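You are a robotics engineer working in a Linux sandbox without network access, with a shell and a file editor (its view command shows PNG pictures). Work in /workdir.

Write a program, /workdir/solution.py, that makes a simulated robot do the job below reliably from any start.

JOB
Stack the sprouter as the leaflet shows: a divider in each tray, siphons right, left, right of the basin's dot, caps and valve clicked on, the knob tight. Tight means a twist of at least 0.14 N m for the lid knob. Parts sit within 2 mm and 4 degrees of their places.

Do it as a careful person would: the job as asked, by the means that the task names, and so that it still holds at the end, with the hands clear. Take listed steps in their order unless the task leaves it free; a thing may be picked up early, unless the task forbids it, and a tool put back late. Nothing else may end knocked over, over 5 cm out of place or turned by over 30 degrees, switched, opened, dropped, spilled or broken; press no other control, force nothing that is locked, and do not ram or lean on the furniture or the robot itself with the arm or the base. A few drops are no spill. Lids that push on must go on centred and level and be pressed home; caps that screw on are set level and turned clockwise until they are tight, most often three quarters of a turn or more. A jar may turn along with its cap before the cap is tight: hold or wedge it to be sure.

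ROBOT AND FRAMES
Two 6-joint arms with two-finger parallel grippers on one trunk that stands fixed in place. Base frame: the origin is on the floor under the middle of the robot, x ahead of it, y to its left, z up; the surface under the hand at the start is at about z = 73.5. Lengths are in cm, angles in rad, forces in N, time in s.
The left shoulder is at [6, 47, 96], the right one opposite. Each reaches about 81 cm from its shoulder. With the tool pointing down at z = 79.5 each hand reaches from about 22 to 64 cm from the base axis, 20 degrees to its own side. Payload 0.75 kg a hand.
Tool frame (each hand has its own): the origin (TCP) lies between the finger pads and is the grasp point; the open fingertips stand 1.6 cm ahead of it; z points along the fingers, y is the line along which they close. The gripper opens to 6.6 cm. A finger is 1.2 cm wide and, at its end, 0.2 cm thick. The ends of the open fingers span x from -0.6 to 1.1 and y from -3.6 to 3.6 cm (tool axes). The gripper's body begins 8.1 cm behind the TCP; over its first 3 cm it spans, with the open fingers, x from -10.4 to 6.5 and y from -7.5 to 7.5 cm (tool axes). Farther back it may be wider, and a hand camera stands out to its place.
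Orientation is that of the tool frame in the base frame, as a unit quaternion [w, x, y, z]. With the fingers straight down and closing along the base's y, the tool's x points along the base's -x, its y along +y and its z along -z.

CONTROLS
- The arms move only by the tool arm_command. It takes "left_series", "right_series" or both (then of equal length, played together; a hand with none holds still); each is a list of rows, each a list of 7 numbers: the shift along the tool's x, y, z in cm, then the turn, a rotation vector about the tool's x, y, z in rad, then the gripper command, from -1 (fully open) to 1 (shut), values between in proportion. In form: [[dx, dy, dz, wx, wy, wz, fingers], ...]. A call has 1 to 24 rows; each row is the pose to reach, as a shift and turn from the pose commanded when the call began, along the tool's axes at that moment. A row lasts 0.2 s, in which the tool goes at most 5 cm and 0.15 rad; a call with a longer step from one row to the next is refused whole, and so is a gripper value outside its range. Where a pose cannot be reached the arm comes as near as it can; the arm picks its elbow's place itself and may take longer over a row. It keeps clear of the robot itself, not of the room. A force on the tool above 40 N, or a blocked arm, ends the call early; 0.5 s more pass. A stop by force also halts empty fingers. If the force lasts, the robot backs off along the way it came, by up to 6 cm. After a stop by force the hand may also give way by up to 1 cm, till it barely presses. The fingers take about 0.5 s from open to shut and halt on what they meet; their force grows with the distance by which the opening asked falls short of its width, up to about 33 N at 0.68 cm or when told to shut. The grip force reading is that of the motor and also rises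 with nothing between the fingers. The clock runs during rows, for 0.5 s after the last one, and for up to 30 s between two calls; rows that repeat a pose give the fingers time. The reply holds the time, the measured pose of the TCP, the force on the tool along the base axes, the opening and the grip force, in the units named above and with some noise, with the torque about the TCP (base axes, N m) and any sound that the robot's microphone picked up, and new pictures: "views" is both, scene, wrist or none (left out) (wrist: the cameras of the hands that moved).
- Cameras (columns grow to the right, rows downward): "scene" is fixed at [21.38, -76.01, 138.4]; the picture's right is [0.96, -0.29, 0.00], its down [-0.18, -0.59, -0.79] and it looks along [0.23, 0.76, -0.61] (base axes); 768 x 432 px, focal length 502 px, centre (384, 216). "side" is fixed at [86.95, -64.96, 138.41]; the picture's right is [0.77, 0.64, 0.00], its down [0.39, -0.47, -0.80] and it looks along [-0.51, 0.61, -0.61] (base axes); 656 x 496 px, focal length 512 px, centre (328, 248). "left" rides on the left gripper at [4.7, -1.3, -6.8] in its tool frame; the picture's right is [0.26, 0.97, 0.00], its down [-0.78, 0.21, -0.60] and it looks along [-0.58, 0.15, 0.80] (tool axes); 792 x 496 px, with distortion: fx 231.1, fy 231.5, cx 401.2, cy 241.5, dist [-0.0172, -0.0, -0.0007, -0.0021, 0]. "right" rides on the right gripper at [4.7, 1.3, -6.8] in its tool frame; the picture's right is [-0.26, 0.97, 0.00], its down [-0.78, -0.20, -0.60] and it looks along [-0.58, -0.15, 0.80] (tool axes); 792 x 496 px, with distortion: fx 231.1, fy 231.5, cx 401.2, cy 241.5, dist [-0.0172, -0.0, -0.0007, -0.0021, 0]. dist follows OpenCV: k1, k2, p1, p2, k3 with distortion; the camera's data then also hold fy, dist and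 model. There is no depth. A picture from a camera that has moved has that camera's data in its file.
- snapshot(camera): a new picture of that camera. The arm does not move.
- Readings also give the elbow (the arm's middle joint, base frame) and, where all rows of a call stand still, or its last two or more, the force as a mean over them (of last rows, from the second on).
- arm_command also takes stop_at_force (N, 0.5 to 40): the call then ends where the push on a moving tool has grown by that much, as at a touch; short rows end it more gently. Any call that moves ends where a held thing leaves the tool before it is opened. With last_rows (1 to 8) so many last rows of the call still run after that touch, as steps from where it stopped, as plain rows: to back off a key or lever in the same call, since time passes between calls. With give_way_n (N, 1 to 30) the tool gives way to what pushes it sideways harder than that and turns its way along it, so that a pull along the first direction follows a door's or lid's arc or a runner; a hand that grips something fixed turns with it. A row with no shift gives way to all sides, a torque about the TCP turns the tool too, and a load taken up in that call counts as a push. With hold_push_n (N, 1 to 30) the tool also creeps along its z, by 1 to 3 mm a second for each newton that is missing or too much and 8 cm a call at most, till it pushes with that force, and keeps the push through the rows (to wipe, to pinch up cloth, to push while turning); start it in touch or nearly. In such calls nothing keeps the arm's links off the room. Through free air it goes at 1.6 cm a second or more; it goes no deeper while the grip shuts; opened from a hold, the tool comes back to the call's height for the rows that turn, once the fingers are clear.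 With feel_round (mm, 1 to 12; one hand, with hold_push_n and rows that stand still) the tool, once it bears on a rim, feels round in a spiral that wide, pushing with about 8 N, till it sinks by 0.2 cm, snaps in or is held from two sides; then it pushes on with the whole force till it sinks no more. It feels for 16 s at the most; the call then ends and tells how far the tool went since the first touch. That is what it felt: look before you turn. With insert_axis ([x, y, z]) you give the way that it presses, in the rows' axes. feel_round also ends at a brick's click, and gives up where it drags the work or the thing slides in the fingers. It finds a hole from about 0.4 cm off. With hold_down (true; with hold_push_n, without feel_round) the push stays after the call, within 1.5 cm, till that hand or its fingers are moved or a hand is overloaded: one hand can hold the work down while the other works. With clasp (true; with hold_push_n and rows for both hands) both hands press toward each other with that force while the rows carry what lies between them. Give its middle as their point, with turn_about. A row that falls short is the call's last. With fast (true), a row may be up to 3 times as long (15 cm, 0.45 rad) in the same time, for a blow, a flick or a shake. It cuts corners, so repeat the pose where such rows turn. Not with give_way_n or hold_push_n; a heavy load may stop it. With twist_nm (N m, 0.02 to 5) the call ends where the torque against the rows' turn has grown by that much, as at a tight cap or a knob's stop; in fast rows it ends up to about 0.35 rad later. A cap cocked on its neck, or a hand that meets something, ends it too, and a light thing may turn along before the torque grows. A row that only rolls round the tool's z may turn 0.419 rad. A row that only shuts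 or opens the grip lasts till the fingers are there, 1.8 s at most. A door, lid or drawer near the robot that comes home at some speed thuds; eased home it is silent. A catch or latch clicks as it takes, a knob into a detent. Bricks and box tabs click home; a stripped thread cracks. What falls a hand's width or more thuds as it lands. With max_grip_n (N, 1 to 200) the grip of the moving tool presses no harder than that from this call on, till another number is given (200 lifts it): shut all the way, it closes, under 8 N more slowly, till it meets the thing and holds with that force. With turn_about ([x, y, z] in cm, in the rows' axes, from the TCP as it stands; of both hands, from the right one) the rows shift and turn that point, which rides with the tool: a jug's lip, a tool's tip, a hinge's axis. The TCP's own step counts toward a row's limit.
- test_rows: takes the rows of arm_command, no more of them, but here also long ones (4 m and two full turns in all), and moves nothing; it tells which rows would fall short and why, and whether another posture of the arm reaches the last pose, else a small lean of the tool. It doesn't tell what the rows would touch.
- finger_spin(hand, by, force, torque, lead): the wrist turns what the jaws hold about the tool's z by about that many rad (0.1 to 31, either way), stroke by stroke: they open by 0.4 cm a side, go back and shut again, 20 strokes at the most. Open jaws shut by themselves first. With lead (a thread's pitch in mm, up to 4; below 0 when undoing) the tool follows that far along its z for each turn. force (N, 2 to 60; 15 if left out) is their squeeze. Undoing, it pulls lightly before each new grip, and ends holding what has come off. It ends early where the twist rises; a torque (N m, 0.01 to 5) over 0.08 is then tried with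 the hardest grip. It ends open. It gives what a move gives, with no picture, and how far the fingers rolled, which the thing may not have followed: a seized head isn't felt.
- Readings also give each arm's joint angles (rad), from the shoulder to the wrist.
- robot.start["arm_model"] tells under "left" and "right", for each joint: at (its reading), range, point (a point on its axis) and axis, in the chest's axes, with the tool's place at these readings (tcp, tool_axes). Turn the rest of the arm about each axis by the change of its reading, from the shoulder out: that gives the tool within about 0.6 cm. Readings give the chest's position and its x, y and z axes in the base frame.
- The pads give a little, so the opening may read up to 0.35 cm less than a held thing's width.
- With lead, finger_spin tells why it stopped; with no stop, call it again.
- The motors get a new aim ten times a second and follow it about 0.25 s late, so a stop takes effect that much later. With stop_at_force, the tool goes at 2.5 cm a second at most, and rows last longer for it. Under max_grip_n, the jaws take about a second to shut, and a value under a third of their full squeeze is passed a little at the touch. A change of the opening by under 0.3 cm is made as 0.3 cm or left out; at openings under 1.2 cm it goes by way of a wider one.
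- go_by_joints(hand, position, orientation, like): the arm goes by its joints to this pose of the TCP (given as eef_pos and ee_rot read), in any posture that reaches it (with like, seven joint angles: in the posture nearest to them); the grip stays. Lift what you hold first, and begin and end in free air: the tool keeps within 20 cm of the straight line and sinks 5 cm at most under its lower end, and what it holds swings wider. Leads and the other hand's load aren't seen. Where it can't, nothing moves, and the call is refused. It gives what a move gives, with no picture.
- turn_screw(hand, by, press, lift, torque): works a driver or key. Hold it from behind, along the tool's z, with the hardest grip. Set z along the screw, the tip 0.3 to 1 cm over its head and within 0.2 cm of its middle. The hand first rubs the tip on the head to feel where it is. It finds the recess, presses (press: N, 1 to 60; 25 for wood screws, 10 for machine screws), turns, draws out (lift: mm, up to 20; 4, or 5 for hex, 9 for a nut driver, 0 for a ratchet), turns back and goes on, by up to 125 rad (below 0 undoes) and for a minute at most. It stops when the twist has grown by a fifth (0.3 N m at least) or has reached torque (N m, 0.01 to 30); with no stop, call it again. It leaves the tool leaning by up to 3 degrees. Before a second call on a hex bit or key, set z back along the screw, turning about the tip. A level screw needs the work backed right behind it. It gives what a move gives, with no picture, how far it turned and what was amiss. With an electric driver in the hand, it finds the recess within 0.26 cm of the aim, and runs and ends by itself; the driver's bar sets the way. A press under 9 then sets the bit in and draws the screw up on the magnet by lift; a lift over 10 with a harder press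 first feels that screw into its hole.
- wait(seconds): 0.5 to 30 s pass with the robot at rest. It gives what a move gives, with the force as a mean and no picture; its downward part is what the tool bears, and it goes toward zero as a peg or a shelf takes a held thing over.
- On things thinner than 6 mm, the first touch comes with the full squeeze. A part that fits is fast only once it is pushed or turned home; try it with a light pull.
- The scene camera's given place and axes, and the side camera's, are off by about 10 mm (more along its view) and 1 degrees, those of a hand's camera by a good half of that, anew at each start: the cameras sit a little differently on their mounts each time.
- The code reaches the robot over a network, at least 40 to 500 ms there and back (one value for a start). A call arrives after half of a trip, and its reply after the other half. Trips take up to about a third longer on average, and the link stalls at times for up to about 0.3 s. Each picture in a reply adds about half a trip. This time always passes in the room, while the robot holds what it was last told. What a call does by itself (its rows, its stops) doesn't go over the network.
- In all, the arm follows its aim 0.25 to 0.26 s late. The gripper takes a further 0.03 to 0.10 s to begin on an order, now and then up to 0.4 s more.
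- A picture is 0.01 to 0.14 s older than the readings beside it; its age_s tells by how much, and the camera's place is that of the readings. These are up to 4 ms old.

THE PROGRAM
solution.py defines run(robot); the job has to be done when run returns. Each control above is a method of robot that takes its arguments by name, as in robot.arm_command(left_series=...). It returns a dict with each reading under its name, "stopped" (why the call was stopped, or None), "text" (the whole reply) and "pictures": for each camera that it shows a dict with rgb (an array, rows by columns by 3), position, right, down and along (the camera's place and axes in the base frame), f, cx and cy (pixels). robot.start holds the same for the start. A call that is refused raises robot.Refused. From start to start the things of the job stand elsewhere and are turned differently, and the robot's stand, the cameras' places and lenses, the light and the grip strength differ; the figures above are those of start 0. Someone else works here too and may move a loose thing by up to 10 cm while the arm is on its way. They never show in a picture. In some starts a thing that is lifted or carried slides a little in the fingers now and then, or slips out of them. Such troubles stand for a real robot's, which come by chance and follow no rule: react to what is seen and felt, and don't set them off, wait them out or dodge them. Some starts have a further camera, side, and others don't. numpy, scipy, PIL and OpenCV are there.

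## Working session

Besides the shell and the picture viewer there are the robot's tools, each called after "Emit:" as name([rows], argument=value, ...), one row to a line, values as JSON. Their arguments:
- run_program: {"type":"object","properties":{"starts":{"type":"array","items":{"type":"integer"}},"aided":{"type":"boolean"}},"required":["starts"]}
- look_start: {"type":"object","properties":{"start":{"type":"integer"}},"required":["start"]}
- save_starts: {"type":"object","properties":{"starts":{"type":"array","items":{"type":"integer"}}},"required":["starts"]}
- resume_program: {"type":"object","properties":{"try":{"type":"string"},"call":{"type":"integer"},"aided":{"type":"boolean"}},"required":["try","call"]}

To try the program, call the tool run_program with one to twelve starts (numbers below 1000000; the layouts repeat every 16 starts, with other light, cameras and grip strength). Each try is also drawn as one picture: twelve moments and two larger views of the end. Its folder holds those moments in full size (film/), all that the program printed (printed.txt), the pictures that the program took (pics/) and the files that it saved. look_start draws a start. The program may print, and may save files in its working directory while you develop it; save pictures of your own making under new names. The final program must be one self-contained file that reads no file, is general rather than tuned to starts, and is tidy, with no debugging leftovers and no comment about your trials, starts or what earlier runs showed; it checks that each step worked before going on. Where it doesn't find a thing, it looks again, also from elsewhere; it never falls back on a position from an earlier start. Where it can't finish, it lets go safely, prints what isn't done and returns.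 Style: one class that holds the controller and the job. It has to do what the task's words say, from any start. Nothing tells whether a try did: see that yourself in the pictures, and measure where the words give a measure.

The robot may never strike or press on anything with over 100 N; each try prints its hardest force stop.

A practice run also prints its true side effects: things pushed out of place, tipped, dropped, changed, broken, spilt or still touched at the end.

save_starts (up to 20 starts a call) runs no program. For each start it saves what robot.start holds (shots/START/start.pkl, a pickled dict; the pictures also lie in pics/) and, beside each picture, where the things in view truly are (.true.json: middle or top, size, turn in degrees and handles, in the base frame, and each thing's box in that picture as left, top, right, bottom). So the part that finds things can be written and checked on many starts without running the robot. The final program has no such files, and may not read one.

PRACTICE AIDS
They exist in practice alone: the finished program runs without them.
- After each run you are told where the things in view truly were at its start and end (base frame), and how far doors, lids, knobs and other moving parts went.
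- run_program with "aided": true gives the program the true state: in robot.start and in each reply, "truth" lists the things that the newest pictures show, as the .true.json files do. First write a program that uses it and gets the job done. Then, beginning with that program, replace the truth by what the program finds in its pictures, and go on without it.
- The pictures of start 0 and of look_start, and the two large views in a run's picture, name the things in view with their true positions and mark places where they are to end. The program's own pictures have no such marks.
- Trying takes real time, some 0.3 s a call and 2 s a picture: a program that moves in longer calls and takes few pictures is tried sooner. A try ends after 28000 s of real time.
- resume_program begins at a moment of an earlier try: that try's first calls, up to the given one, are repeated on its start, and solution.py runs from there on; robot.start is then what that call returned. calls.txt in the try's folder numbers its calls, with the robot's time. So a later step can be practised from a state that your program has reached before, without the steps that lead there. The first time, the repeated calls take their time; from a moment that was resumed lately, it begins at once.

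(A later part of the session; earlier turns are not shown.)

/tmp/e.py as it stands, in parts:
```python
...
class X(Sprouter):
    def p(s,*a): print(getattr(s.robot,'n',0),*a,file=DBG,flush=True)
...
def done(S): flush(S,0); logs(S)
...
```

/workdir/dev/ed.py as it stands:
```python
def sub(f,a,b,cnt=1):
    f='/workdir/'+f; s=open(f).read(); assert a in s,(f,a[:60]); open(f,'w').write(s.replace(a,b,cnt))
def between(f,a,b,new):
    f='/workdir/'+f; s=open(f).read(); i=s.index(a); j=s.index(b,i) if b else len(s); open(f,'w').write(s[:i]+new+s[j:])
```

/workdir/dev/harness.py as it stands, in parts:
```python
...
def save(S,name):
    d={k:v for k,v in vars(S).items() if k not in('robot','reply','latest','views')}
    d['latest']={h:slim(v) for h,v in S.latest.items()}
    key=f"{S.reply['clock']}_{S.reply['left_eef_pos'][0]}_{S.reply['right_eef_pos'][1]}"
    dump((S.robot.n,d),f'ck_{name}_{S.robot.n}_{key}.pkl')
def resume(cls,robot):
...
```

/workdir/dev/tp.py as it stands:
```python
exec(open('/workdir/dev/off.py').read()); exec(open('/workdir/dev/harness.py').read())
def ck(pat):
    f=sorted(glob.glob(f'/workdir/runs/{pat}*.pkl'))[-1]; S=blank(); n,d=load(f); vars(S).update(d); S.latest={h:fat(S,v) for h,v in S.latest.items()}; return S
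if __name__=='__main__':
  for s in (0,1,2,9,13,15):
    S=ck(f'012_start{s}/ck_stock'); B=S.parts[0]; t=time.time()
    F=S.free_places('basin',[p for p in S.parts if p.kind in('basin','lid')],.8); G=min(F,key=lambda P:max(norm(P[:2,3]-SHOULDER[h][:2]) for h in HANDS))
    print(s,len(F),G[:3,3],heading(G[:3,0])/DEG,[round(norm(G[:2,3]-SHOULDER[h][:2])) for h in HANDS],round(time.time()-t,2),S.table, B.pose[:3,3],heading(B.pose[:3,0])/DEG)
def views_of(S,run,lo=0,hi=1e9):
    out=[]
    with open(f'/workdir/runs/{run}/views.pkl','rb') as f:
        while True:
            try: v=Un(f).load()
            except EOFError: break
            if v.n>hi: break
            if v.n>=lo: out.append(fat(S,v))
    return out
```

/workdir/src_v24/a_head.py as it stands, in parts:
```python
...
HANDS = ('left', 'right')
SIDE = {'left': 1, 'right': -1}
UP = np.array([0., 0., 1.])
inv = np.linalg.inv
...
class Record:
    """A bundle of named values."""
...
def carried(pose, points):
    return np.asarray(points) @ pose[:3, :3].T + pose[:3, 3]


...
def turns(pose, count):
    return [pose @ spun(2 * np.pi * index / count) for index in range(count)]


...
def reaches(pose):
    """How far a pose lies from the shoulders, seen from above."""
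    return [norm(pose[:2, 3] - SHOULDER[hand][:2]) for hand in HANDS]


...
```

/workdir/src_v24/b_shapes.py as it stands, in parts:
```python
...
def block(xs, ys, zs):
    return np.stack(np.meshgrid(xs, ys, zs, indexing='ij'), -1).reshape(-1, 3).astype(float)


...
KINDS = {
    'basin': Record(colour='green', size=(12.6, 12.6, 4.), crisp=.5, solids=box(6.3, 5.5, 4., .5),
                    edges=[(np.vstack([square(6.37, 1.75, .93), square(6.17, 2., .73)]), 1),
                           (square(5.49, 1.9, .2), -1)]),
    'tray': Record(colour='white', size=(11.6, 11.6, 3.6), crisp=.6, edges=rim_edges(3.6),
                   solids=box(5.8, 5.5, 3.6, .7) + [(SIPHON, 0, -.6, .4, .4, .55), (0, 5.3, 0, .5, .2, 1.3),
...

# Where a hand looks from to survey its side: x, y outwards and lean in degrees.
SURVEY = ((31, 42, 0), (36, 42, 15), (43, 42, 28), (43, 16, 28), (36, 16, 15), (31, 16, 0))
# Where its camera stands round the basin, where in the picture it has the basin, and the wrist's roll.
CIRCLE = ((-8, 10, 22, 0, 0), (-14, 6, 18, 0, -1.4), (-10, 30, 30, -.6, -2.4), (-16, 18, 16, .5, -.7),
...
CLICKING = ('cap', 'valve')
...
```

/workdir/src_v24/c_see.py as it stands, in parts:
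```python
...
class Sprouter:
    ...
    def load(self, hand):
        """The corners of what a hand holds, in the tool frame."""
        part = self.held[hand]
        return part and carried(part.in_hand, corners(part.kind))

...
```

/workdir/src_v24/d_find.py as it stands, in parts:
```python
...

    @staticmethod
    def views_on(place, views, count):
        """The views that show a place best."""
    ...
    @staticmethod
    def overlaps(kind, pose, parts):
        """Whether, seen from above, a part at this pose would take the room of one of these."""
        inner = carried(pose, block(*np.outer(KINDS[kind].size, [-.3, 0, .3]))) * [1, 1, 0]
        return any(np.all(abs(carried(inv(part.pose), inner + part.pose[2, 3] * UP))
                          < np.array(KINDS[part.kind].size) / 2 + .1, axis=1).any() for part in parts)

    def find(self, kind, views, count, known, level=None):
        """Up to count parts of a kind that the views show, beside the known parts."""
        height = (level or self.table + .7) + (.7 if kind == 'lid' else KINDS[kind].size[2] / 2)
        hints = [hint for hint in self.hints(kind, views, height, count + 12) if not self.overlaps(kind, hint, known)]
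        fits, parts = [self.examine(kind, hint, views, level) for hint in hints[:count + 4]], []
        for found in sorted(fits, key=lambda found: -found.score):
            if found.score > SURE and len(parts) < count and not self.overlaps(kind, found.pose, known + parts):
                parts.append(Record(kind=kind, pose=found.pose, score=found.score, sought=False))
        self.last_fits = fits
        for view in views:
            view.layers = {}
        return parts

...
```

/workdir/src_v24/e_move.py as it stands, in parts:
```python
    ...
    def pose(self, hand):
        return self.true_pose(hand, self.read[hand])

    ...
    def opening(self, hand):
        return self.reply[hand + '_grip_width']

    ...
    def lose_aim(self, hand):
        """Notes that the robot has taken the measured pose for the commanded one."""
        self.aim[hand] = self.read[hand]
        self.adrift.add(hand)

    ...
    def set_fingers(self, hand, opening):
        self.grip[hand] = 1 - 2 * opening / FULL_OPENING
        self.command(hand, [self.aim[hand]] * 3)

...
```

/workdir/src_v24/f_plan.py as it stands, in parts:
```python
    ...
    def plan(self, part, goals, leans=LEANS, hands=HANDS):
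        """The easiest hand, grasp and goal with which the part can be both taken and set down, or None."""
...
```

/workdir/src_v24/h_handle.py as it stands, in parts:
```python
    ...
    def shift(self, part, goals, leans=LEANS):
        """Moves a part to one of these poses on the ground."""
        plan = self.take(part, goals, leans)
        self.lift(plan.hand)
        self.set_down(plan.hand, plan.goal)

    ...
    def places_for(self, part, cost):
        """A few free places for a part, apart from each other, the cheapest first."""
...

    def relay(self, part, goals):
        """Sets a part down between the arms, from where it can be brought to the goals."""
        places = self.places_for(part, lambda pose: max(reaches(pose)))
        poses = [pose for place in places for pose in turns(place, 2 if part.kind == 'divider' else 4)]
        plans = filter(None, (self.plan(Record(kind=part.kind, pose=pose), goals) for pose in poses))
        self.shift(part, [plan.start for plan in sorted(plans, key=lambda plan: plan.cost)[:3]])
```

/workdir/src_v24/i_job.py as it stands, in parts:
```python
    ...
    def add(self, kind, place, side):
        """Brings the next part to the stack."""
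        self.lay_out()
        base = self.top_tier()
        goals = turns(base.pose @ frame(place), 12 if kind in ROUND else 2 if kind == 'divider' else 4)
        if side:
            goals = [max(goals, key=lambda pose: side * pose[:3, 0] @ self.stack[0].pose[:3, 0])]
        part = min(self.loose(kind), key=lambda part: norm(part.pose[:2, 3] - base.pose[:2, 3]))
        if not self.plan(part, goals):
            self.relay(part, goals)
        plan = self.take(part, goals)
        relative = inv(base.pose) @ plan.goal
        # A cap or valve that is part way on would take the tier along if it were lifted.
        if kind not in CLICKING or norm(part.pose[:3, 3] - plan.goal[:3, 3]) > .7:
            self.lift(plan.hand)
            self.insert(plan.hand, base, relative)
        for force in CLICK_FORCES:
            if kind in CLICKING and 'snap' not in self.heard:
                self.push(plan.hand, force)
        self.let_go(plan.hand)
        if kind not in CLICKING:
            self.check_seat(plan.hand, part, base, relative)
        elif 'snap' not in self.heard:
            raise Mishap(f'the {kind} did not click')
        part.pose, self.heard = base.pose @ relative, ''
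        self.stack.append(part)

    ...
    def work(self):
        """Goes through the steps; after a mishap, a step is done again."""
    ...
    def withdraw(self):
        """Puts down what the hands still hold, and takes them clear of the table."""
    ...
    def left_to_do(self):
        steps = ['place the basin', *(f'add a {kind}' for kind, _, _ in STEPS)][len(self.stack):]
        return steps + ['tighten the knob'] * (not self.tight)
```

```bash
cd /workdir; python3 - <<'E'
exec(open('dev/ed.py').read())
between('src/h_handle.py','    def relay(self',None,'''    def relay(self, part, goals, limit):
        """Sets a part down between the arms, if it can be brought from there to the goals at a cost under limit."""
        places = self.places_for(part, lambda pose: max(reaches(pose)))
        poses = [pose for place in places for pose in turns(place, 2 if part.kind == 'divider' else 4)]
        plans = filter(None, (self.plan(Record(kind=part.kind, pose=pose), goals) for pose in poses))
        poses = [plan.start for plan in sorted(plans, key=lambda plan: plan.cost) if plan.cost < limit][:8]
        if self.plan(part, poses):
            self.shift(part, poses)
''')
sub('src/i_job.py','''        if not self.plan(part, goals):
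            self.relay(part, goals)
''','''        plan = self.plan(part, goals)
        if not plan:
            self.relay(part, goals, np.inf)
        elif kind in CLICKING and plan.cost > 1.2 and not overlaps(kind, part.pose, [base]):
            self.relay(part, goals, .6)
''')
# overlaps as a plain function
s=open('src/d_find.py').read()
i=s.index('    @staticmethod\n    def overlaps'); j=s.index('    def find(self')
s=s[:i]+s[j:]; s=s.replace('self.overlaps(','overlaps('); open('src/d_find.py','w').write(s)
sub('src/b_shapes.py','''

# Where a hand looks from''','''

def overlaps(kind, pose, parts):
    """Whether, seen from above, a part at this pose would take the room of one of these."""
    inner = carried(pose, block(*np.outer(KINDS[kind].size, [-.3, 0, .3]))) * [1, 1, 0]
    return any(np.all(abs(carried(inv(part.pose), inner + part.pose[2, 3] * UP))
                      < np.array(KINDS[part.kind].size) / 2 + .1, axis=1).any() for part in parts)


# Where a hand looks from''')
E
grep -n "overlaps" src/*.py | cut -c1-140
cat > exp/e12.py <<'E'
class D(X):
    armed=None
    def lift(s,h):
        super().lift(h); k=s.held[h].kind
        if k in s.drops: s.drops.remove(k); s.armed=h
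    def command(s,h,aims,look=False,**o):
        if s.armed==h and s.held[h]:
            s.armed=None; k=int(s.dice.integers(2,max(3,len(aims)))); super().command(h,aims[:k])
            P=s.pose(h)@s.held[h].in_hand; s.p('DROP',s.held[h].kind,P[:3,3].round(1),k,len(aims))
            s.set_fingers(h,min(6.6,s.opening(h)+1.2)); s.set_fingers(h,0); s.lose_aim(h); s.reply['stopped']='dropped'; return s.reply
        return super().command(h,aims,look,**o)
def run(robot):
    S,res=resume(D,robot); S.views=[]
    if not res: S.drops=list(DROPS); S.dice=np.random.default_rng(int(robot.start['left_eef_pos'][2]*100))
    try: S.work(); S.withdraw(); S.p('END',S.tight,S.reply['clock'],'cpu',time.process_time(),S.left_to_do())
    except Exception:
        import traceback; S.p(traceback.format_exc()[-900:]); print('failed')
    finally: done(S)
DROPS=['tray','cap','tank','valve','lid','knob']
E
dev/x.sh e12
```

```text
src/b_shapes.py:183:def overlaps(kind, pose, parts):
src/d_find.py:110:        hints = [hint for hint in self.hints(kind, views, height, count + 12) if not overlaps(kind, hint, known)]
src/d_find.py:113:            if found.score > SURE and len(parts) < count and not overlaps(kind, found.pose, known + parts):
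src/i_job.py:133:        elif kind in CLICKING and plan.cost > 1.2 and not overlaps(kind, part.pose, [base]):
1824 solution.py
```

View /workdir/start0/pics/000_side.png

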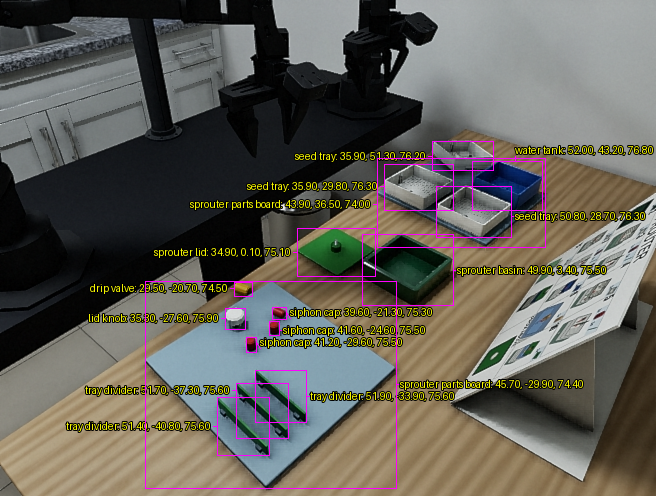

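Emit:
run_program(starts=[0,3,8,11], aided=true)

```text
start 0: the program ran to its end; ended at 2343 s after 700 calls; force stops 0; side effects: spr valve on the floor; picture: runs/025_start0/film.png
truly, at the start (base frame, cm): sprouter basin middle [49.9, 3.4, 75.5], turned -93.0 degrees; seed tray middle [35.9, 29.8, 76.3], turned -94.0 degrees; tray divider middle [51.9, -33.9, 75.6], turned -94.0 degrees; seed tray middle [35.9, 51.3, 76.2], turned 57.0 degrees; tray divider middle [51.7, -37.3, 75.6], turned -94.0 degrees; seed tray middle [50.8, 28.7, 76.3], turned -94.0 degrees; tray divider middle [51.4, -40.8, 75.6], turned -94.0 degrees; water tank middle [52.0, 43.2, 76.8], turned -94.0 degrees; sprouter lid middle [34.9, 0.1, 75.1], turned 86.0 degrees; siphon cap middle [39.6, -21.3, 75.3], turned 9.0 degrees; siphon cap middle [41.6, -24.6, 75.5], turned -94.0 degrees; siphon cap middle [41.2, -29.6, 75.5], turned -94.0 degrees; drip valve middle [29.5, -20.7, 74.5], turned 15.0 degrees; lid knob middle [35.3, -27.6, 75.9], turned 51.0 degrees; sprouter parts board middle [45.7, -29.9, 74.4], turned -94.0 degrees; sprouter parts board middle [43.9, 36.5, 74.0], turned -94.0 degrees
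truly, at the end (base frame, cm): sprouter basin middle [32.4, -2.6, 75.5], turned -89.0 degrees; seed tray middle [35.9, 29.8, 76.3], turned -94.0 degrees; tray divider middle [51.9, -33.8, 75.6], turned -94.0 degrees; seed tray middle [35.9, 51.3, 76.2], turned 57.0 degrees; tray divider middle [51.7, -37.3, 75.6], turned -94.0 degrees; seed tray middle [50.8, 28.7, 76.3], turned -94.0 degrees; tray divider middle [51.4, -40.8, 75.6], turned -94.0 degrees; water tank middle [52.0, 43.2, 76.8], turned -94.0 degrees; sprouter lid middle [33.0, 16.7, 75.1], turned 179.0 degrees; siphon cap middle [49.2, -27.3, 75.5], turned 162.0 degrees; siphon cap middle [35.6, -18.9, 75.5], turned -28.0 degrees; siphon cap middle [41.2, -29.6, 75.5], turned -94.0 degrees; drip valve middle [27.9, -59.3, 1.0], turned -129.0 degrees; lid knob middle [35.3, -27.6, 75.9], turned 51.0 degrees; sprouter parts board middle [43.9, 36.5, 74.0], turned -94.0 degrees; sprouter parts board middle [45.7, -29.9, 74.4], turned -94.0 degrees
Mishap: the arm was stopped
Mishap: the lid is not where it was
Mishap: the arm was stopped
Mishap: the cap is not where it was
Mishap: the arm was stopped
Mishap: the valve is not where it was
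Mishap: the valve was not found
Mishap: the valve was not found
Mishap: the valve was not found
Mishap: the valve was not found
Mishap: the valve was not found
Mishap: the valve was not found
Mishap: the valve was not found
Mishap: the valve was not found

start 3: the program ran to its end; ended at 2288 s after 794 calls; force stops 0; side effects: none; picture: runs/025_start3/film.png
truly, at the start (base frame, cm): sprouter basin middle [48.7, -5.6, 75.5], turned -106.0 degrees; seed tray middle [41.6, 18.9, 76.3], turned -81.0 degrees; tray divider middle [53.4, -36.9, 75.6], turned -85.0 degrees; seed tray middle [38.8, 34.7, 76.3], turned 93.0 degrees; tray divider middle [53.7, -40.4, 75.6], turned -85.0 degrees; seed tray middle [56.4, 21.3, 76.3], turned -81.0 degrees; tray divider middle [54.0, -43.9, 75.6], turned -85.0 degrees; water tank middle [54.6, 43.5, 76.6], turned -113.0 degrees; sprouter lid middle [57.9, -28.3, 76.1], turned -83.0 degrees; siphon cap middle [41.2, -24.4, 75.5], turned -85.0 degrees; siphon cap middle [41.7, -29.4, 75.5], turned -85.0 degrees; siphon cap middle [39.5, -33.9, 75.3], turned -139.0 degrees; drip valve middle [31.2, -29.8, 75.5], turned -154.0 degrees; lid knob middle [35.9, -42.5, 75.9], turned -66.0 degrees; sprouter parts board middle [46.6, -34.0, 74.4], turned -85.0 degrees; sprouter parts board middle [47.8, 27.3, 74.0], turned -81.0 degrees
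truly, at the end (base frame, cm): sprouter basin middle [33.4, -2.2, 75.5], turned -92.0 degrees; seed tray middle [33.4, -2.2, 78.8], turned -92.0 degrees; tray divider middle [33.4, -2.2, 78.7], turned 88.0 degrees; seed tray middle [33.3, -2.2, 85.0], turned -92.0 degrees; tray divider middle [33.4, -2.2, 81.8], turned -92.0 degrees; seed tray middle [33.3, -2.2, 81.9], turned 88.0 degrees; tray divider middle [33.3, -2.1, 84.9], turned 88.0 degrees; water tank middle [42.7, -8.8, 79.6], turned 170.0 degrees; sprouter lid middle [57.9, -28.3, 76.1], turned -83.0 degrees; siphon cap middle [33.3, -5.0, 78.6], turned -86.0 degrees; siphon cap middle [33.4, 0.6, 81.7], turned 93.0 degrees; siphon cap middle [33.2, -5.0, 84.8], turned 99.0 degrees; drip valve middle [35.6, -27.8, 75.9], turned 56.0 degrees; lid knob middle [35.9, -42.5, 75.9], turned -66.0 degrees; sprouter parts board middle [46.6, -34.0, 74.4], turned -85.0 degrees; sprouter parts board middle [47.8, 27.3, 74.0], turned -81.0 degrees
Mishap: the arm was stopped
Mishap: the cap is not where it was
Mishap: the arm was stopped
Mishap: the valve is not where it was
Mishap: the arm was stopped
Mishap: the tray is not where it was
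Mishap: the arm was stopped
Mishap: the tank is not where it was
Mishap: the arm was stopped
Mishap: the arm was stopped
Mishap: the arm was stopped
Mishap: the arm was stopped
Mishap: the arm was stopped
Mishap: the arm was stopped
Mishap: the arm was stopped
Mishap: the arm was stopped
Mishap: the arm was stopped
Mishap: the arm was stopped

start 8: the program ran to its end; ended at 2193 s after 651 calls; force stops 0; side effects: spr valve on the floor; picture: runs/025_start8/film.png
truly, at the start (base frame, cm): sprouter basin middle [52.5, 8.9, 75.5], turned -92.0 degrees; seed tray middle [45.1, 31.4, 76.3], turned -77.0 degrees; tray divider middle [55.4, -22.4, 75.6], turned -86.0 degrees; seed tray middle [41.8, 45.6, 76.3], turned -77.0 degrees; tray divider middle [55.6, -25.8, 75.6], turned -86.0 degrees; seed tray middle [59.7, 34.9, 76.3], turned -77.0 degrees; tray divider middle [55.8, -29.3, 75.6], turned -86.0 degrees; water tank middle [58.4, 54.6, 76.8], turned 153.0 degrees; sprouter lid middle [59.4, -7.0, 76.1], turned 110.0 degrees; siphon cap middle [43.8, -6.8, 75.3], turned 5.0 degrees; siphon cap middle [43.8, -14.6, 75.5], turned -86.0 degrees; siphon cap middle [44.1, -19.6, 75.5], turned -86.0 degrees; drip valve middle [33.4, -15.8, 75.5], turned -151.0 degrees; lid knob middle [38.6, -19.4, 75.9], turned -112.0 degrees; sprouter parts board middle [50.8, 40.3, 74.0], turned -77.0 degrees; sprouter parts board middle [48.6, -19.3, 74.4], turned -86.0 degrees
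truly, at the end (base frame, cm): sprouter basin middle [37.8, 3.7, 75.5], turned -89.0 degrees; seed tray middle [45.1, 31.4, 76.3], turned -77.0 degrees; tray divider middle [55.4, -22.4, 75.6], turned -86.0 degrees; seed tray middle [41.8, 45.6, 76.3], turned -77.0 degrees; tray divider middle [55.6, -25.8, 75.6], turned -86.0 degrees; seed tray middle [59.7, 34.9, 76.3], turned -77.0 degrees; tray divider middle [55.8, -29.3, 75.6], turned -86.0 degrees; water tank middle [58.4, 54.6, 76.8], turned 153.0 degrees; sprouter lid middle [59.4, -7.0, 76.1], turned 110.0 degrees; siphon cap middle [39.1, -24.7, 75.5], turned -17.0 degrees; siphon cap middle [43.8, -14.6, 75.5], turned -86.0 degrees; siphon cap middle [44.1, -19.6, 75.5], turned -86.0 degrees; drip valve middle [34.4, -16.1, 1.0], turned 109.0 degrees; lid knob middle [38.6, -19.4, 75.9], turned -112.0 degrees; sprouter parts board middle [50.8, 40.3, 74.0], turned -77.0 degrees; sprouter parts board middle [48.6, -19.3, 74.4], turned -86.0 degrees
Mishap: the arm was stopped
Mishap: the cap is not where it was
Mishap: the arm was stopped
Mishap: the valve is not where it was
Mishap: the valve was not found
Mishap: the valve was not found
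Mishap: the valve was not found
Mishap: the valve was not found
Mishap: the valve was not found
Mishap: the valve was not found
Mishap: the valve was not found
Mishap: the valve was not found

start 11: the program ran to its end; ended at 2110 s after 589 calls; force stops 0; side effects: spr tray0 on the floor; picture: runs/025_start11/film.png
truly, at the start (base frame, cm): sprouter basin middle [45.1, 12.7, 75.5], turned -108.0 degrees; seed tray middle [38.8, 34.9, 76.3], turned -98.0 degrees; tray divider middle [50.8, -17.5, 75.6], turned -95.0 degrees; seed tray middle [41.9, 52.6, 76.3], turned 69.0 degrees; tray divider middle [50.5, -21.0, 75.6], turned -95.0 degrees; seed tray middle [53.7, 32.9, 76.3], turned -98.0 degrees; tray divider middle [50.2, -24.5, 75.6], turned -95.0 degrees; water tank middle [60.2, 52.6, 76.8], turned -7.0 degrees; sprouter lid middle [55.2, -6.8, 76.1], turned -100.0 degrees; siphon cap middle [41.1, -3.0, 75.5], turned -95.0 degrees; siphon cap middle [40.6, -8.0, 75.5], turned -95.0 degrees; siphon cap middle [40.2, -13.0, 75.5], turned -95.0 degrees; drip valve middle [35.7, -0.6, 75.5], turned -18.0 degrees; lid knob middle [30.7, -13.0, 75.9], turned 127.0 degrees; sprouter parts board middle [44.7, -13.4, 74.4], turned -95.0 degrees; sprouter parts board middle [47.3, 41.1, 74.0], turned -98.0 degrees
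truly, at the end (base frame, cm): sprouter basin middle [33.4, 10.2, 75.5], turned -73.0 degrees; seed tray middle [4.7, 35.1, 1.8], turned -40.0 degrees; tray divider middle [50.8, -17.5, 75.6], turned -95.0 degrees; seed tray middle [41.9, 52.6, 76.3], turned 69.0 degrees; tray divider middle [50.5, -21.0, 75.6], turned -95.0 degrees; seed tray middle [53.7, 32.9, 76.3], turned -98.0 degrees; tray divider middle [50.2, -24.5, 75.6], turned -95.0 degrees; water tank middle [60.2, 52.6, 76.8], turned -7.0 degrees; sprouter lid middle [55.2, -6.8, 76.1], turned -100.0 degrees; siphon cap middle [41.1, -3.0, 75.5], turned -95.0 degrees; siphon cap middle [40.6, -8.0, 75.5], turned -95.0 degrees; siphon cap middle [31.5, -17.1, 75.5], turned -107.0 degrees; drip valve middle [37.8, -18.5, 75.9], turned -3.0 degrees; lid knob middle [30.7, -13.0, 75.9], turned 127.0 degrees; sprouter parts board middle [47.3, 41.1, 74.0], turned -98.0 degrees; napkin middle [63.1, -44.4, 75.7], its own corners [[73.9, -44.6, 74.1], [64.1, -40.8, 73.5], [52.1, -41.8, 73.6], [61.0, -50.2, 73.6]], 16% lying open
Mishap: the arm was stopped
Mishap: the valve is not where it was
Mishap: the arm was stopped
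Mishap: the tray is not where it was
Mishap: the tray was not found
Mishap: the tray is not where it was
Mishap: the tray is not where it was
Mishap: the tray is not where it was
Mishap: the tray is not where it was
Mishap: the tray is not where it was
Mishap: the tray is not where it was
Mishap: the tray is not where it was
```

```bash
cd /workdir; for s in 0 3 8 11; do echo == $s; grep "GRAB\|DROP\|SEARCH.*True\|  > " runs/025_start$s/dbg.txt | cut -c1-170 | grep -v "heard" | head -42; done
```

```text
== 0
43 GRAB lid left [35.1  0.5 75. ] lean 0 to [32.8 17.2 75.2]
50 DROP lid [35.6  4.1 82.1] 6 19
58 SEARCH lid True [35.5  4.1 75.1] [-0.   -0.01  1.  ] [([35.4, 3.8, 75.1], 0)]
61 GRAB lid left [35.5  4.1 75. ] lean 0 to [32.8 17.2 75.2]
76 GRAB basin left [50.   3.9 75.6] lean 0 to [32.8 -2.  75.6]
95 GRAB cap right [ 39.9 -20.8  75.2] lean 41 to [ 36.8 -22.   75.6]
101 DROP cap [ 36.7 -22.7  80.2] 13 23
111 SEARCH cap True [ 36.7 -24.2  75.2] [0.07 1.   0.01] [([36.4, -24.7, 75.3], 90), ([41.6, -24.6, 75.5], 0), ([41.2, -29.6, 75.5], 0)]
116 GRAB cap right [ 36.7 -24.2  75.1] lean 0 to [ 46.4 -24.4  75.4]
132 GRAB cap right [ 46.6 -24.3  75.2] lean 41 to [ 49.6 -26.8  75.6]
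147 GRAB valve right [ 29.7 -20.3  74.4] lean 41 to [ 36.  -20.4  76. ]
157 DROP valve [ 32.2 -20.3  78.5] 11 30
== 3
42 GRAB basin right [49.7 -5.7 75.5] lean 0 to [34.4 -2.  75.6]
59 GRAB cap right [ 40.5 -33.8  75.3] lean 0 to [ 43.2 -37.2  75.4]
69 DROP cap [ 41.7 -35.3  79. ] 4 11
77 SEARCH cap True [ 41.8 -35.2  75.3] [ 0.48  0.88 -0.01] [([41.2, -24.4, 75.5], 0), ([41.7, -29.4, 75.5], 0), ([40.8, -35.3, 75.3], 90)]
83 GRAB cap right [ 41.9 -35.2  75.3] lean 41 to [ 38.4 -32.4  75.6]
100 GRAB valve right [ 32.3 -29.9  75.6] lean 45 to [ 36.8 -27.6  76. ]
110 DROP valve [ 32.5 -29.8  79.2] 3 28
118 SEARCH valve True [ 32.4 -29.3  75.5] [0.95 0.3  0.01] [([31.4, -29.4, 75.5], 90)]
123 GRAB valve right [ 32.4 -29.3  75.5] lean 45 to [ 36.8 -27.6  76. ]
142 GRAB tray left [42.5 18.9 76.4] lean 0 to [34.4 -2.2 78.9]
149 DROP tray [33.8 -8.2 87. ] 11 16
159 SEARCH tray True [ 35.5 -13.2  76. ] [-0.01 -0.19  0.98] [([34.4, -13.2, 77.3], 24), ([38.8, 34.7, 76.3], 0), ([56.4, 21.3, 76.3], 0)]
161 GRAB tray right [ 35.5 -13.2  76.2] lean 14 to [34.4 -2.2 78.9]
179 GRAB cap right [ 42.2 -24.4  75.5] lean 0 to [34.4 -5.  78.9]
203 GRAB divider right [ 54.5 -36.9  75.5] lean 12 to [34.4 -2.2 78.8]
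224 GRAB tray left [57.4 21.3 76.3] lean 12 to [34.4 -2.2 82. ]
250 GRAB cap right [ 42.7 -29.4  75.5] lean 0 to [34.4  0.6 82.1]
274 GRAB divider right [ 54.6 -40.3  75.6] lean 12 to [34.4 -2.2 81.8]
297 GRAB tray left [39.7 34.7 76.4] lean 1 to [34.5 -2.1 85. ]
322 GRAB cap right [ 38.4 -32.5  75.5] lean 0 to [34.4 -4.9 85.2]
343 GRAB divider right [ 54.9 -43.8  75.6] lean 12 to [34.5 -2.2 84.9]
367 GRAB tank left [55.6 43.6 76.5] lean 7 to [34.5 -2.2 88.6]
376 DROP tank [45.  -0.5 99.5] 20 31
421   > the left upper arm leant on something, up to 38 N | hardest press of base, trunk or arm so far: 37 N | stopped in row 8 (left hand): the arm was blocked (upper ar
422   > the left upper arm leant on something, up to 7 N | hardest press of base, trunk or arm so far: 37 N
423   > hardest press of base, trunk or arm so far: 37 N
424   > hardest press of base, trunk or arm so far: 37 N
425   > hardest press of base, trunk or arm so far: 37 N
426   > hardest press of base, trunk or arm so far: 37 N
427   > hardest press of base, trunk or arm so far: 37 N
428   > hardest press of base, trunk or arm so far: 37 N
429   > hardest press of base, trunk or arm so far: 37 N
430   > hardest press of base, trunk or arm so far: 37 N
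431   > hardest press of base, trunk or arm so far: 37 N
432   > hardest press of base, trunk or arm so far: 37 N
433   > hardest press of base, trunk or arm so far: 37 N
434   > hardest press of base, trunk or arm so far: 37 N
435   > hardest press of base, trunk or arm so far: 37 N
436   > hardest press of base, trunk or arm so far: 37 N
437   > hardest press of base, trunk or arm so far: 37 N
438   > hardest press of base, trunk or arm so far: 37 N
439   > hardest press of base, trunk or arm so far: 37 N
== 8
41 GRAB basin left [52.5  9.2 75.5] lean 0 to [37.6  3.6 75.5]
60 GRAB cap right [43.8 -6.6 75. ] lean 0 to [ 46.4 -26.8  75.3]
70 DROP cap [ 46.7 -15.1  79.8] 8 18
79 SEARCH cap True [ 46.9 -14.7  75.2] [ 0.81 -0.59  0.04] [([46.8, -15.0, 75.3], 90), ([43.8, -14.6, 75.5], 0), ([44.1, -19.6, 75.5], 0)]
85 GRAB cap right [ 46.9 -14.7  75.4] lean 0 to [ 46.4 -27.6  75.3]
101 GRAB cap right [ 46.4 -27.4  75.2] lean 45 to [ 39.2 -24.4  75.5]
122 GRAB valve right [ 33.6 -15.8  75.4] lean 41 to [ 44.  -27.6  75.9]
133 DROP valve [ 39.6 -22.7  82.6] 23 39
== 11
45 GRAB basin left [45.3 12.4 75.5] lean 0 to [33.6 10.  75.6]
65 GRAB valve right [35.8 -0.8 75.7] lean 0 to [36.  -8.4 75.6]
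74 DROP valve [35.8 -4.8 79.1] 16 42
83 SEARCH valve True [37.8 -6.4 75.6] [-0.66 -0.75 -0.01] [([37.7, -6.2, 75.5], 90)]
87 GRAB valve right [37.7 -6.4 75.5] lean 0 to [ 44.8 -13.2  75.6]
106 GRAB valve right [ 44.7 -13.4  75.5] lean 45 to [ 37.6 -18.8  76. ]
126 GRAB tray left [39.2 34.7 76.4] lean 0 to [33.5 10.1 78.8]
132 DROP tray [20.3 25.4 92.1] 11 14
251 SEARCH tray True [20.1 25.9 93.7] [-0.21  0.    0.98] [([4.7, 35.1, 1.8], 0), ([41.9, 52.6, 76.3], 0), ([53.7, 32.9, 76.3], 0)]
307 SEARCH tray True [20.3 26.2 93.7] [-0.21 -0.    0.98] [([4.7, 35.1, 1.8], 0), ([41.9, 52.6, 76.3], 0), ([53.7, 32.9, 76.3], 0)]
363 SEARCH tray True [20.2 26.2 93.7] [-0.21  0.    0.98] [([4.7, 35.1, 1.8], 0), ([41.9, 52.6, 76.3], 0), ([53.7, 32.9, 76.3], 0)]
419 SEARCH tray True [19.9 25.9 93.6] [-0.21  0.    0.98] [([4.7, 35.1, 1.8], 0), ([41.9, 52.6, 76.3], 0), ([53.7, 32.9, 76.3], 0)]
473 SEARCH tray True [20.1 25.7 93.6] [-0.2   0.    0.98] [([4.7, 35.1, 1.8], 0), ([41.9, 52.6, 76.3], 0), ([53.7, 32.9, 76.3], 0)]
527 SEARCH tray True [20.  25.9 93.7] [-0.21  0.    0.98] [([4.7, 35.1, 1.8], 0), ([41.9, 52.6, 76.3], 0), ([53.7, 32.9, 76.3], 0)]
581 SEARCH tray True [19.7 25.6 93.6] [-0.21 -0.    0.98] [([4.7, 35.1, 1.8], 0), ([41.9, 52.6, 76.3], 0), ([53.7, 32.9, 76.3], 0)]
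```

```bash
cd /workdir; sed -n '/^376 DROP/,/^424 /p' runs/025_start3/dbg.txt | cut -c1-330 | tail -22; python3 - <<'E'
__name__='x'
exec(open('/workdir/dev/tp.py').read())
L=load('runs/025_start3/log.pkl')[0]
for n,k,a,o in L:
    if 417<=n<=426: print(n,k,o['left_eef_pos'],o['left_joint angles'],o['left_elbow'],o['stopped'] and o['stopped'][:60])
E
```

```text
376 DROP tank [45.  -0.5 99.5] 20 31
378 MISHAP Mishap('the arm was stopped')
378 MISHAP Mishap('the tank is not where it was')
387   fit tank/3 0.00 seen 0.0: 0 0 0 0 0 0
387 SEARCH tank False [44.9 -0.6 99.3] [-0.02  0.29  0.96] [([42.7, -8.8, 79.6], 71)]
391   fit tank/6 0.11 seen 1.8: -0.9 1.6 3 -5.6 3.9 4.2
391 SEARCH tank False [44.9 -0.6 99.3] [-0.02  0.29  0.96] [([42.7, -8.8, 79.6], 71)]
397   fit tank/9 0.10 seen 1.8: -3.1 0.2 3.6 -5.7 4.1 4.9
397 SEARCH tank False [44.9 -0.6 99.3] [-0.02  0.29  0.96] [([42.7, -8.8, 79.6], 71)]
403   fit tank/9 0.11 seen 5.3: 1.3 3.1 2.3 -5.6 3.4 3.1
403 SEARCH tank False [44.9 -0.6 99.3] [-0.02  0.29  0.96] [([42.7, -8.8, 79.6], 71)]
408   fit tank/9 0.09 seen 2.5: -6.6 -0.4 3.9 -5.7 3.5 3.2
408 SEARCH tank False [44.9 -0.6 99.3] [-0.02  0.29  0.96] [([42.7, -8.8, 79.6], 71)]
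412   fit tank/9 0.08 seen 1.1: -24 0.4 -1.8 -2.5 0.9 4
412 SEARCH tank False [44.9 -0.6 99.3] [-0.02  0.29  0.96] [([42.7, -8.8, 79.6], 71)]
416   fit tank/9 0.06 seen 3.2: -13.5 2.3 -1.1 -0.9 1.9 11.5
416 SEARCH tank False [44.9 -0.6 99.3] [-0.02  0.29  0.96] [([42.7, -8.8, 79.6], 71)]
421   > the left upper arm leant on something, up to 38 N | hardest press of base, trunk or arm so far: 37 N | stopped in row 8 (left hand): the arm was blocked (upper arm on something outside)
421 MISHAP Mishap('the arm was stopped')
422   > the left upper arm leant on something, up to 7 N | hardest press of base, trunk or arm so far: 37 N
423   > hardest press of base, trunk or arm so far: 37 N
424   > hardest press of base, trunk or arm so far: 37 N
417 arm_command [26.65, 44.75, 101.92] [0.086, -0.461, 0.0, 2.154, 0.024, 1.499, 0.065] [-2.0, 47.71, 125.51] None
418 arm_command [26.66, 44.75, 101.92] [0.086, -0.461, 0.0, 2.154, 0.024, 1.499, 0.065] [-2.0, 47.71, 125.51] None
419 arm_command [39.1, 45.86, 94.19] [0.117, -0.298, 0.0, 2.41, -0.293, 0.49, -1.883] [2.91, 47.39, 126.38] None
420 arm_command [40.4, 44.99, 93.6] [0.12, -0.272, 0.0, 2.452, -0.347, 0.323, -2.197] [3.71, 47.29, 126.5] None
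421 arm_command [27.1, 37.33, 93.85] [0.607, -0.735, 0.0, 2.731, -0.393, 0.569, -2.115] [-6.92, 56.0, 122.31] stopped in row 8 (left hand): the arm was blocked (upper arm
422 go_by_joints [27.11, 37.33, 93.82] [0.607, -0.733, 0.0, 2.731, -0.393, 0.567, -2.115] [-6.88, 55.91, 122.3] None
423 arm_command [27.57, 43.68, 98.9] [0.236, -0.532, 0.0, 2.313, -0.096, 1.237, -0.536] [-3.79, 49.41, 124.9] None
424 arm_command [26.85, 44.72, 101.91] [0.086, -0.457, 0.0, 2.152, 0.024, 1.492, 0.066] [-1.9, 47.68, 125.5] None
425 arm_command [26.9, 44.73, 101.95] [0.086, -0.457, 0.0, 2.149, 0.024, 1.494, 0.066] [-1.89, 47.7, 125.59] None
426 arm_command [26.91, 44.73, 101.96] [0.086, -0.457, 0.0, 2.149, 0.024, 1.494, 0.066] [-1.89, 47.7, 125.59] None
```

View /workdir/runs/025_start3/film.png

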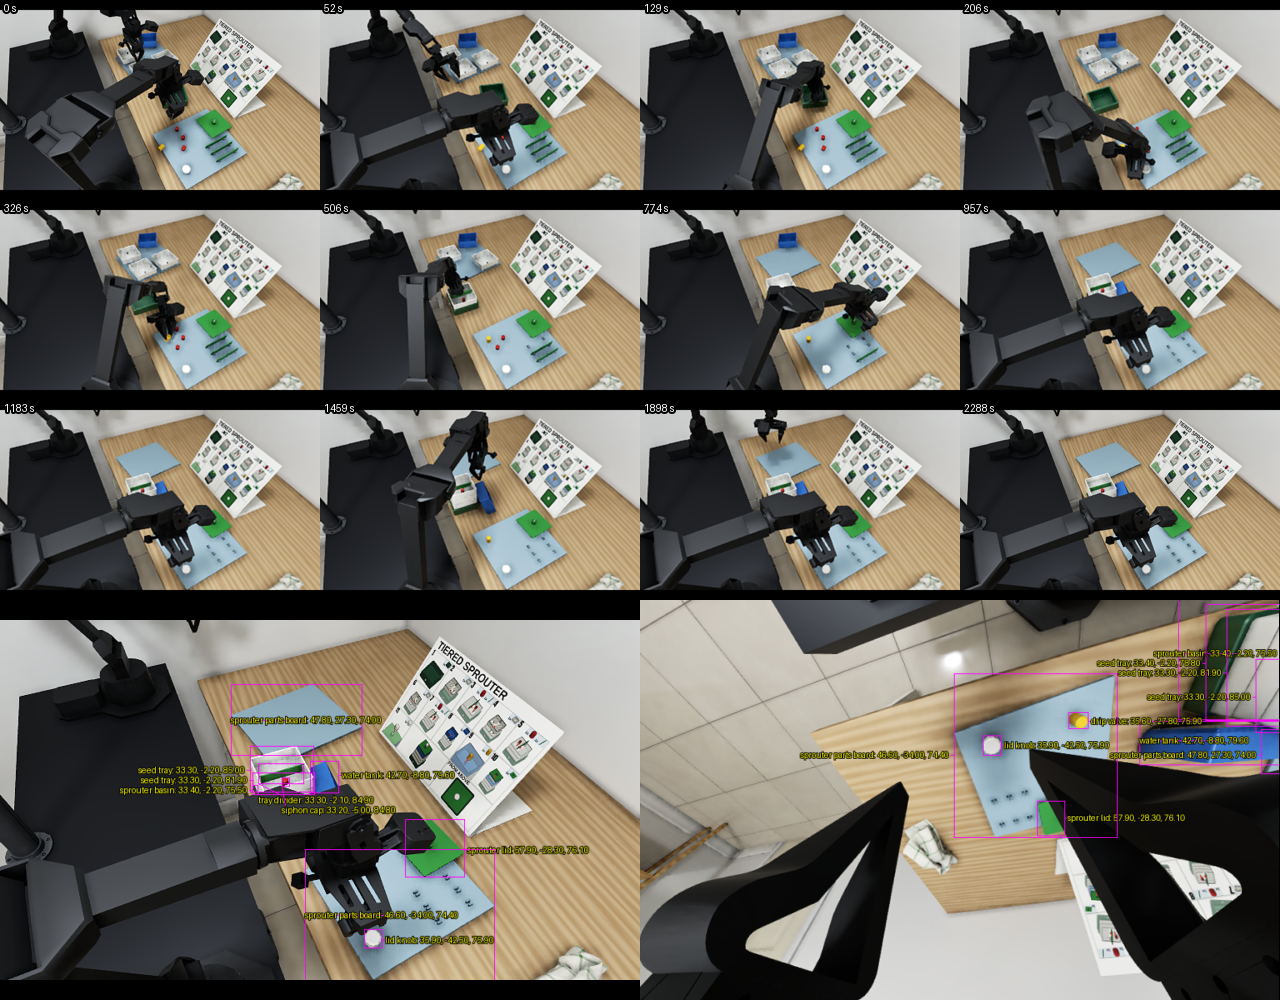

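```bash
cd /workdir; cat > dev/t54.py <<'E'
__name__='x'
exec(open('/workdir/dev/tp.py').read())
import sys
for r in sorted(glob.glob(f'runs/{sys.argv[1]}*/log.pkl')):
    L=load(r)[0]; out=[]
    for h in HANDS:
        E=np.array([o[h+'_elbow'] for n,k,a,o in L if h+'_elbow' in o])*[1,SIDE[h],1]; Q=np.array([o[h+'_joint angles'] for n,k,a,o in L if h+'_elbow' in o]); N=[n for n,k,a,o in L if h+'_elbow' in o]
        i=np.argmax(E[:,1]-E[:,0]); j=np.argmin(E[:,0])
        out.append(f'{h[0]} {N[i]} {E[i].round(0)} minx {N[j]} {E[j].round(0)} q1min {Q[:,1].min():.2f}')
    print(r.split('/')[1],*out)
E
python3 dev/t54.py '02[34]'; grep -il "leant\|hardest press" runs/*/dbg.txt; ls runs/025_start3/pics | sed -n '1,3p'; ls runs/025_start3/film
```

```text
023_start16 l 35 [ -2.  48. 126.] minx 187 [ -2.  48. 126.] q1min -0.46 r 56 [ -2.  48. 126.] minx 56 [ -2.  48. 126.] q1min -0.46
023_start17 l 65 [ -2.  48. 126.] minx 335 [ -2.  48. 125.] q1min -0.46 r 232 [ -2.  48. 126.] minx 232 [ -2.  48. 126.] q1min -0.46
023_start22 l 253 [ -2.  48. 125.] minx 253 [ -2.  48. 125.] q1min -0.47 r 340 [ -2.  48. 125.] minx 340 [ -2.  48. 125.] q1min -0.46
023_start24 l 381 [ -2.  48. 126.] minx 381 [ -2.  48. 126.] q1min -0.47 r 345 [ -2.  48. 126.] minx 197 [ -2.  48. 125.] q1min -0.46
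023_start25 l 417 [ -2.  48. 125.] minx 36 [ -2.  48. 126.] q1min -0.46 r 373 [ -2.  48. 126.] minx 157 [ -2.  48. 126.] q1min -0.46
023_start26 l 183 [ -2.  48. 125.] minx 183 [ -2.  48. 125.] q1min -0.47 r 39 [ -2.  48. 126.] minx 39 [ -2.  48. 126.] q1min -0.45
023_start27 l 19 [ -3.  48. 125.] minx 19 [ -3.  48. 125.] q1min -0.48 r 51 [ -2.  48. 126.] minx 51 [ -2.  48. 126.] q1min -0.46
023_start29 l 611 [ -9.  57. 121.] minx 79 [ -9.  57. 121.] q1min -0.82 r 195 [ -2.  48. 126.] minx 195 [ -2.  48. 126.] q1min -0.46
023_start30 l 80 [ -2.  48. 125.] minx 80 [ -2.  48. 125.] q1min -0.46 r 306 [ -2.  48. 126.] minx 25 [ -2.  48. 126.] q1min -0.46
023_start31 l 89 [ -2.  48. 125.] minx 89 [ -2.  48. 125.] q1min -0.47 r 23 [ -2.  48. 126.] minx 299 [ -2.  47. 126.] q1min -0.45
024_start18 l 224 [ -2.  48. 126.] minx 51 [ -2.  48. 126.] q1min -0.46 r 22 [ -2.  48. 125.] minx 22 [ -2.  48. 125.] q1min -0.46
024_start19 l 248 [ -2.  48. 126.] minx 248 [ -2.  48. 126.] q1min -0.47 r 266 [ -2.  48. 126.] minx 266 [ -2.  48. 126.] q1min -0.46
024_start20 l 350 [ -2.  48. 126.] minx 350 [ -2.  48. 126.] q1min -0.47 r 25 [ -2.  48. 126.] minx 25 [ -2.  48. 126.] q1min -0.46
024_start21 l 484 [ -2.  48. 126.] minx 484 [ -2.  48. 126.] q1min -0.46 r 205 [ -2.  48. 126.] minx 205 [ -2.  48. 126.] q1min -0.46
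024_start23 l 343 [ -2.  48. 126.] minx 269 [ -2.  48. 126.] q1min -0.47 r 230 [ -2.  48. 126.] minx 230 [ -2.  48. 126.] q1min -0.46
024_start27 l 19 [ -3.  48. 125.] minx 19 [ -3.  48. 125.] q1min -0.48 r 50 [ -2.  48. 126.] minx 50 [ -2.  48. 126.] q1min -0.46
024_start28 l 208 [ -2.  48. 125.] minx 286 [ -2.  48. 125.] q1min -0.47 r 49 [ -2.  48. 126.] minx 49 [ -2.  48. 126.] q1min -0.46
024_start29 l 319 [ -2.  48. 125.] minx 319 [ -2.  48. 125.] q1min -0.46 r 384 [ -2.  48. 126.] minx 203 [ -2.  48. 126.] q1min -0.46
024_start38 l 406 [ -3.  48. 125.] minx 406 [ -3.  48. 125.] q1min -0.48 r 207 [ -2.  48. 126.] minx 23 [ -2.  48. 125.] q1min -0.46
024_start43 l 21 [ -5.  47. 125.] minx 21 [ -5.  47. 125.] q1min -0.55 r 272 [ -2.  48. 126.] minx 208 [ -2.  48. 126.] q1min -0.45
runs/025_start3/dbg.txt
000_left.json
000_left.png
000_right.json
00_0s.png
01_52s.png
02_129s.png
03_206s.png
04_326s.png
05_506s.png
06_774s.png
07_957s.png
08_1183s.png
09_1459s.png
10_1898s.png
11_2288s.png
```

```bash
cd /workdir; python3 - <<'E'
from PIL import Image
import glob
ims=[Image.open(sorted(glob.glob(f'shots/{s}/pics/*scene.png'))[0]).resize((384,216)) for s in range(16)]
W=Image.new('RGB',(384*4,216*4))
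for i,m in enumerate(ims): W.paste(m,(384*(i%4),216*(i//4)))
W.save('v/a.png')
E
```

```text
(no output)
```

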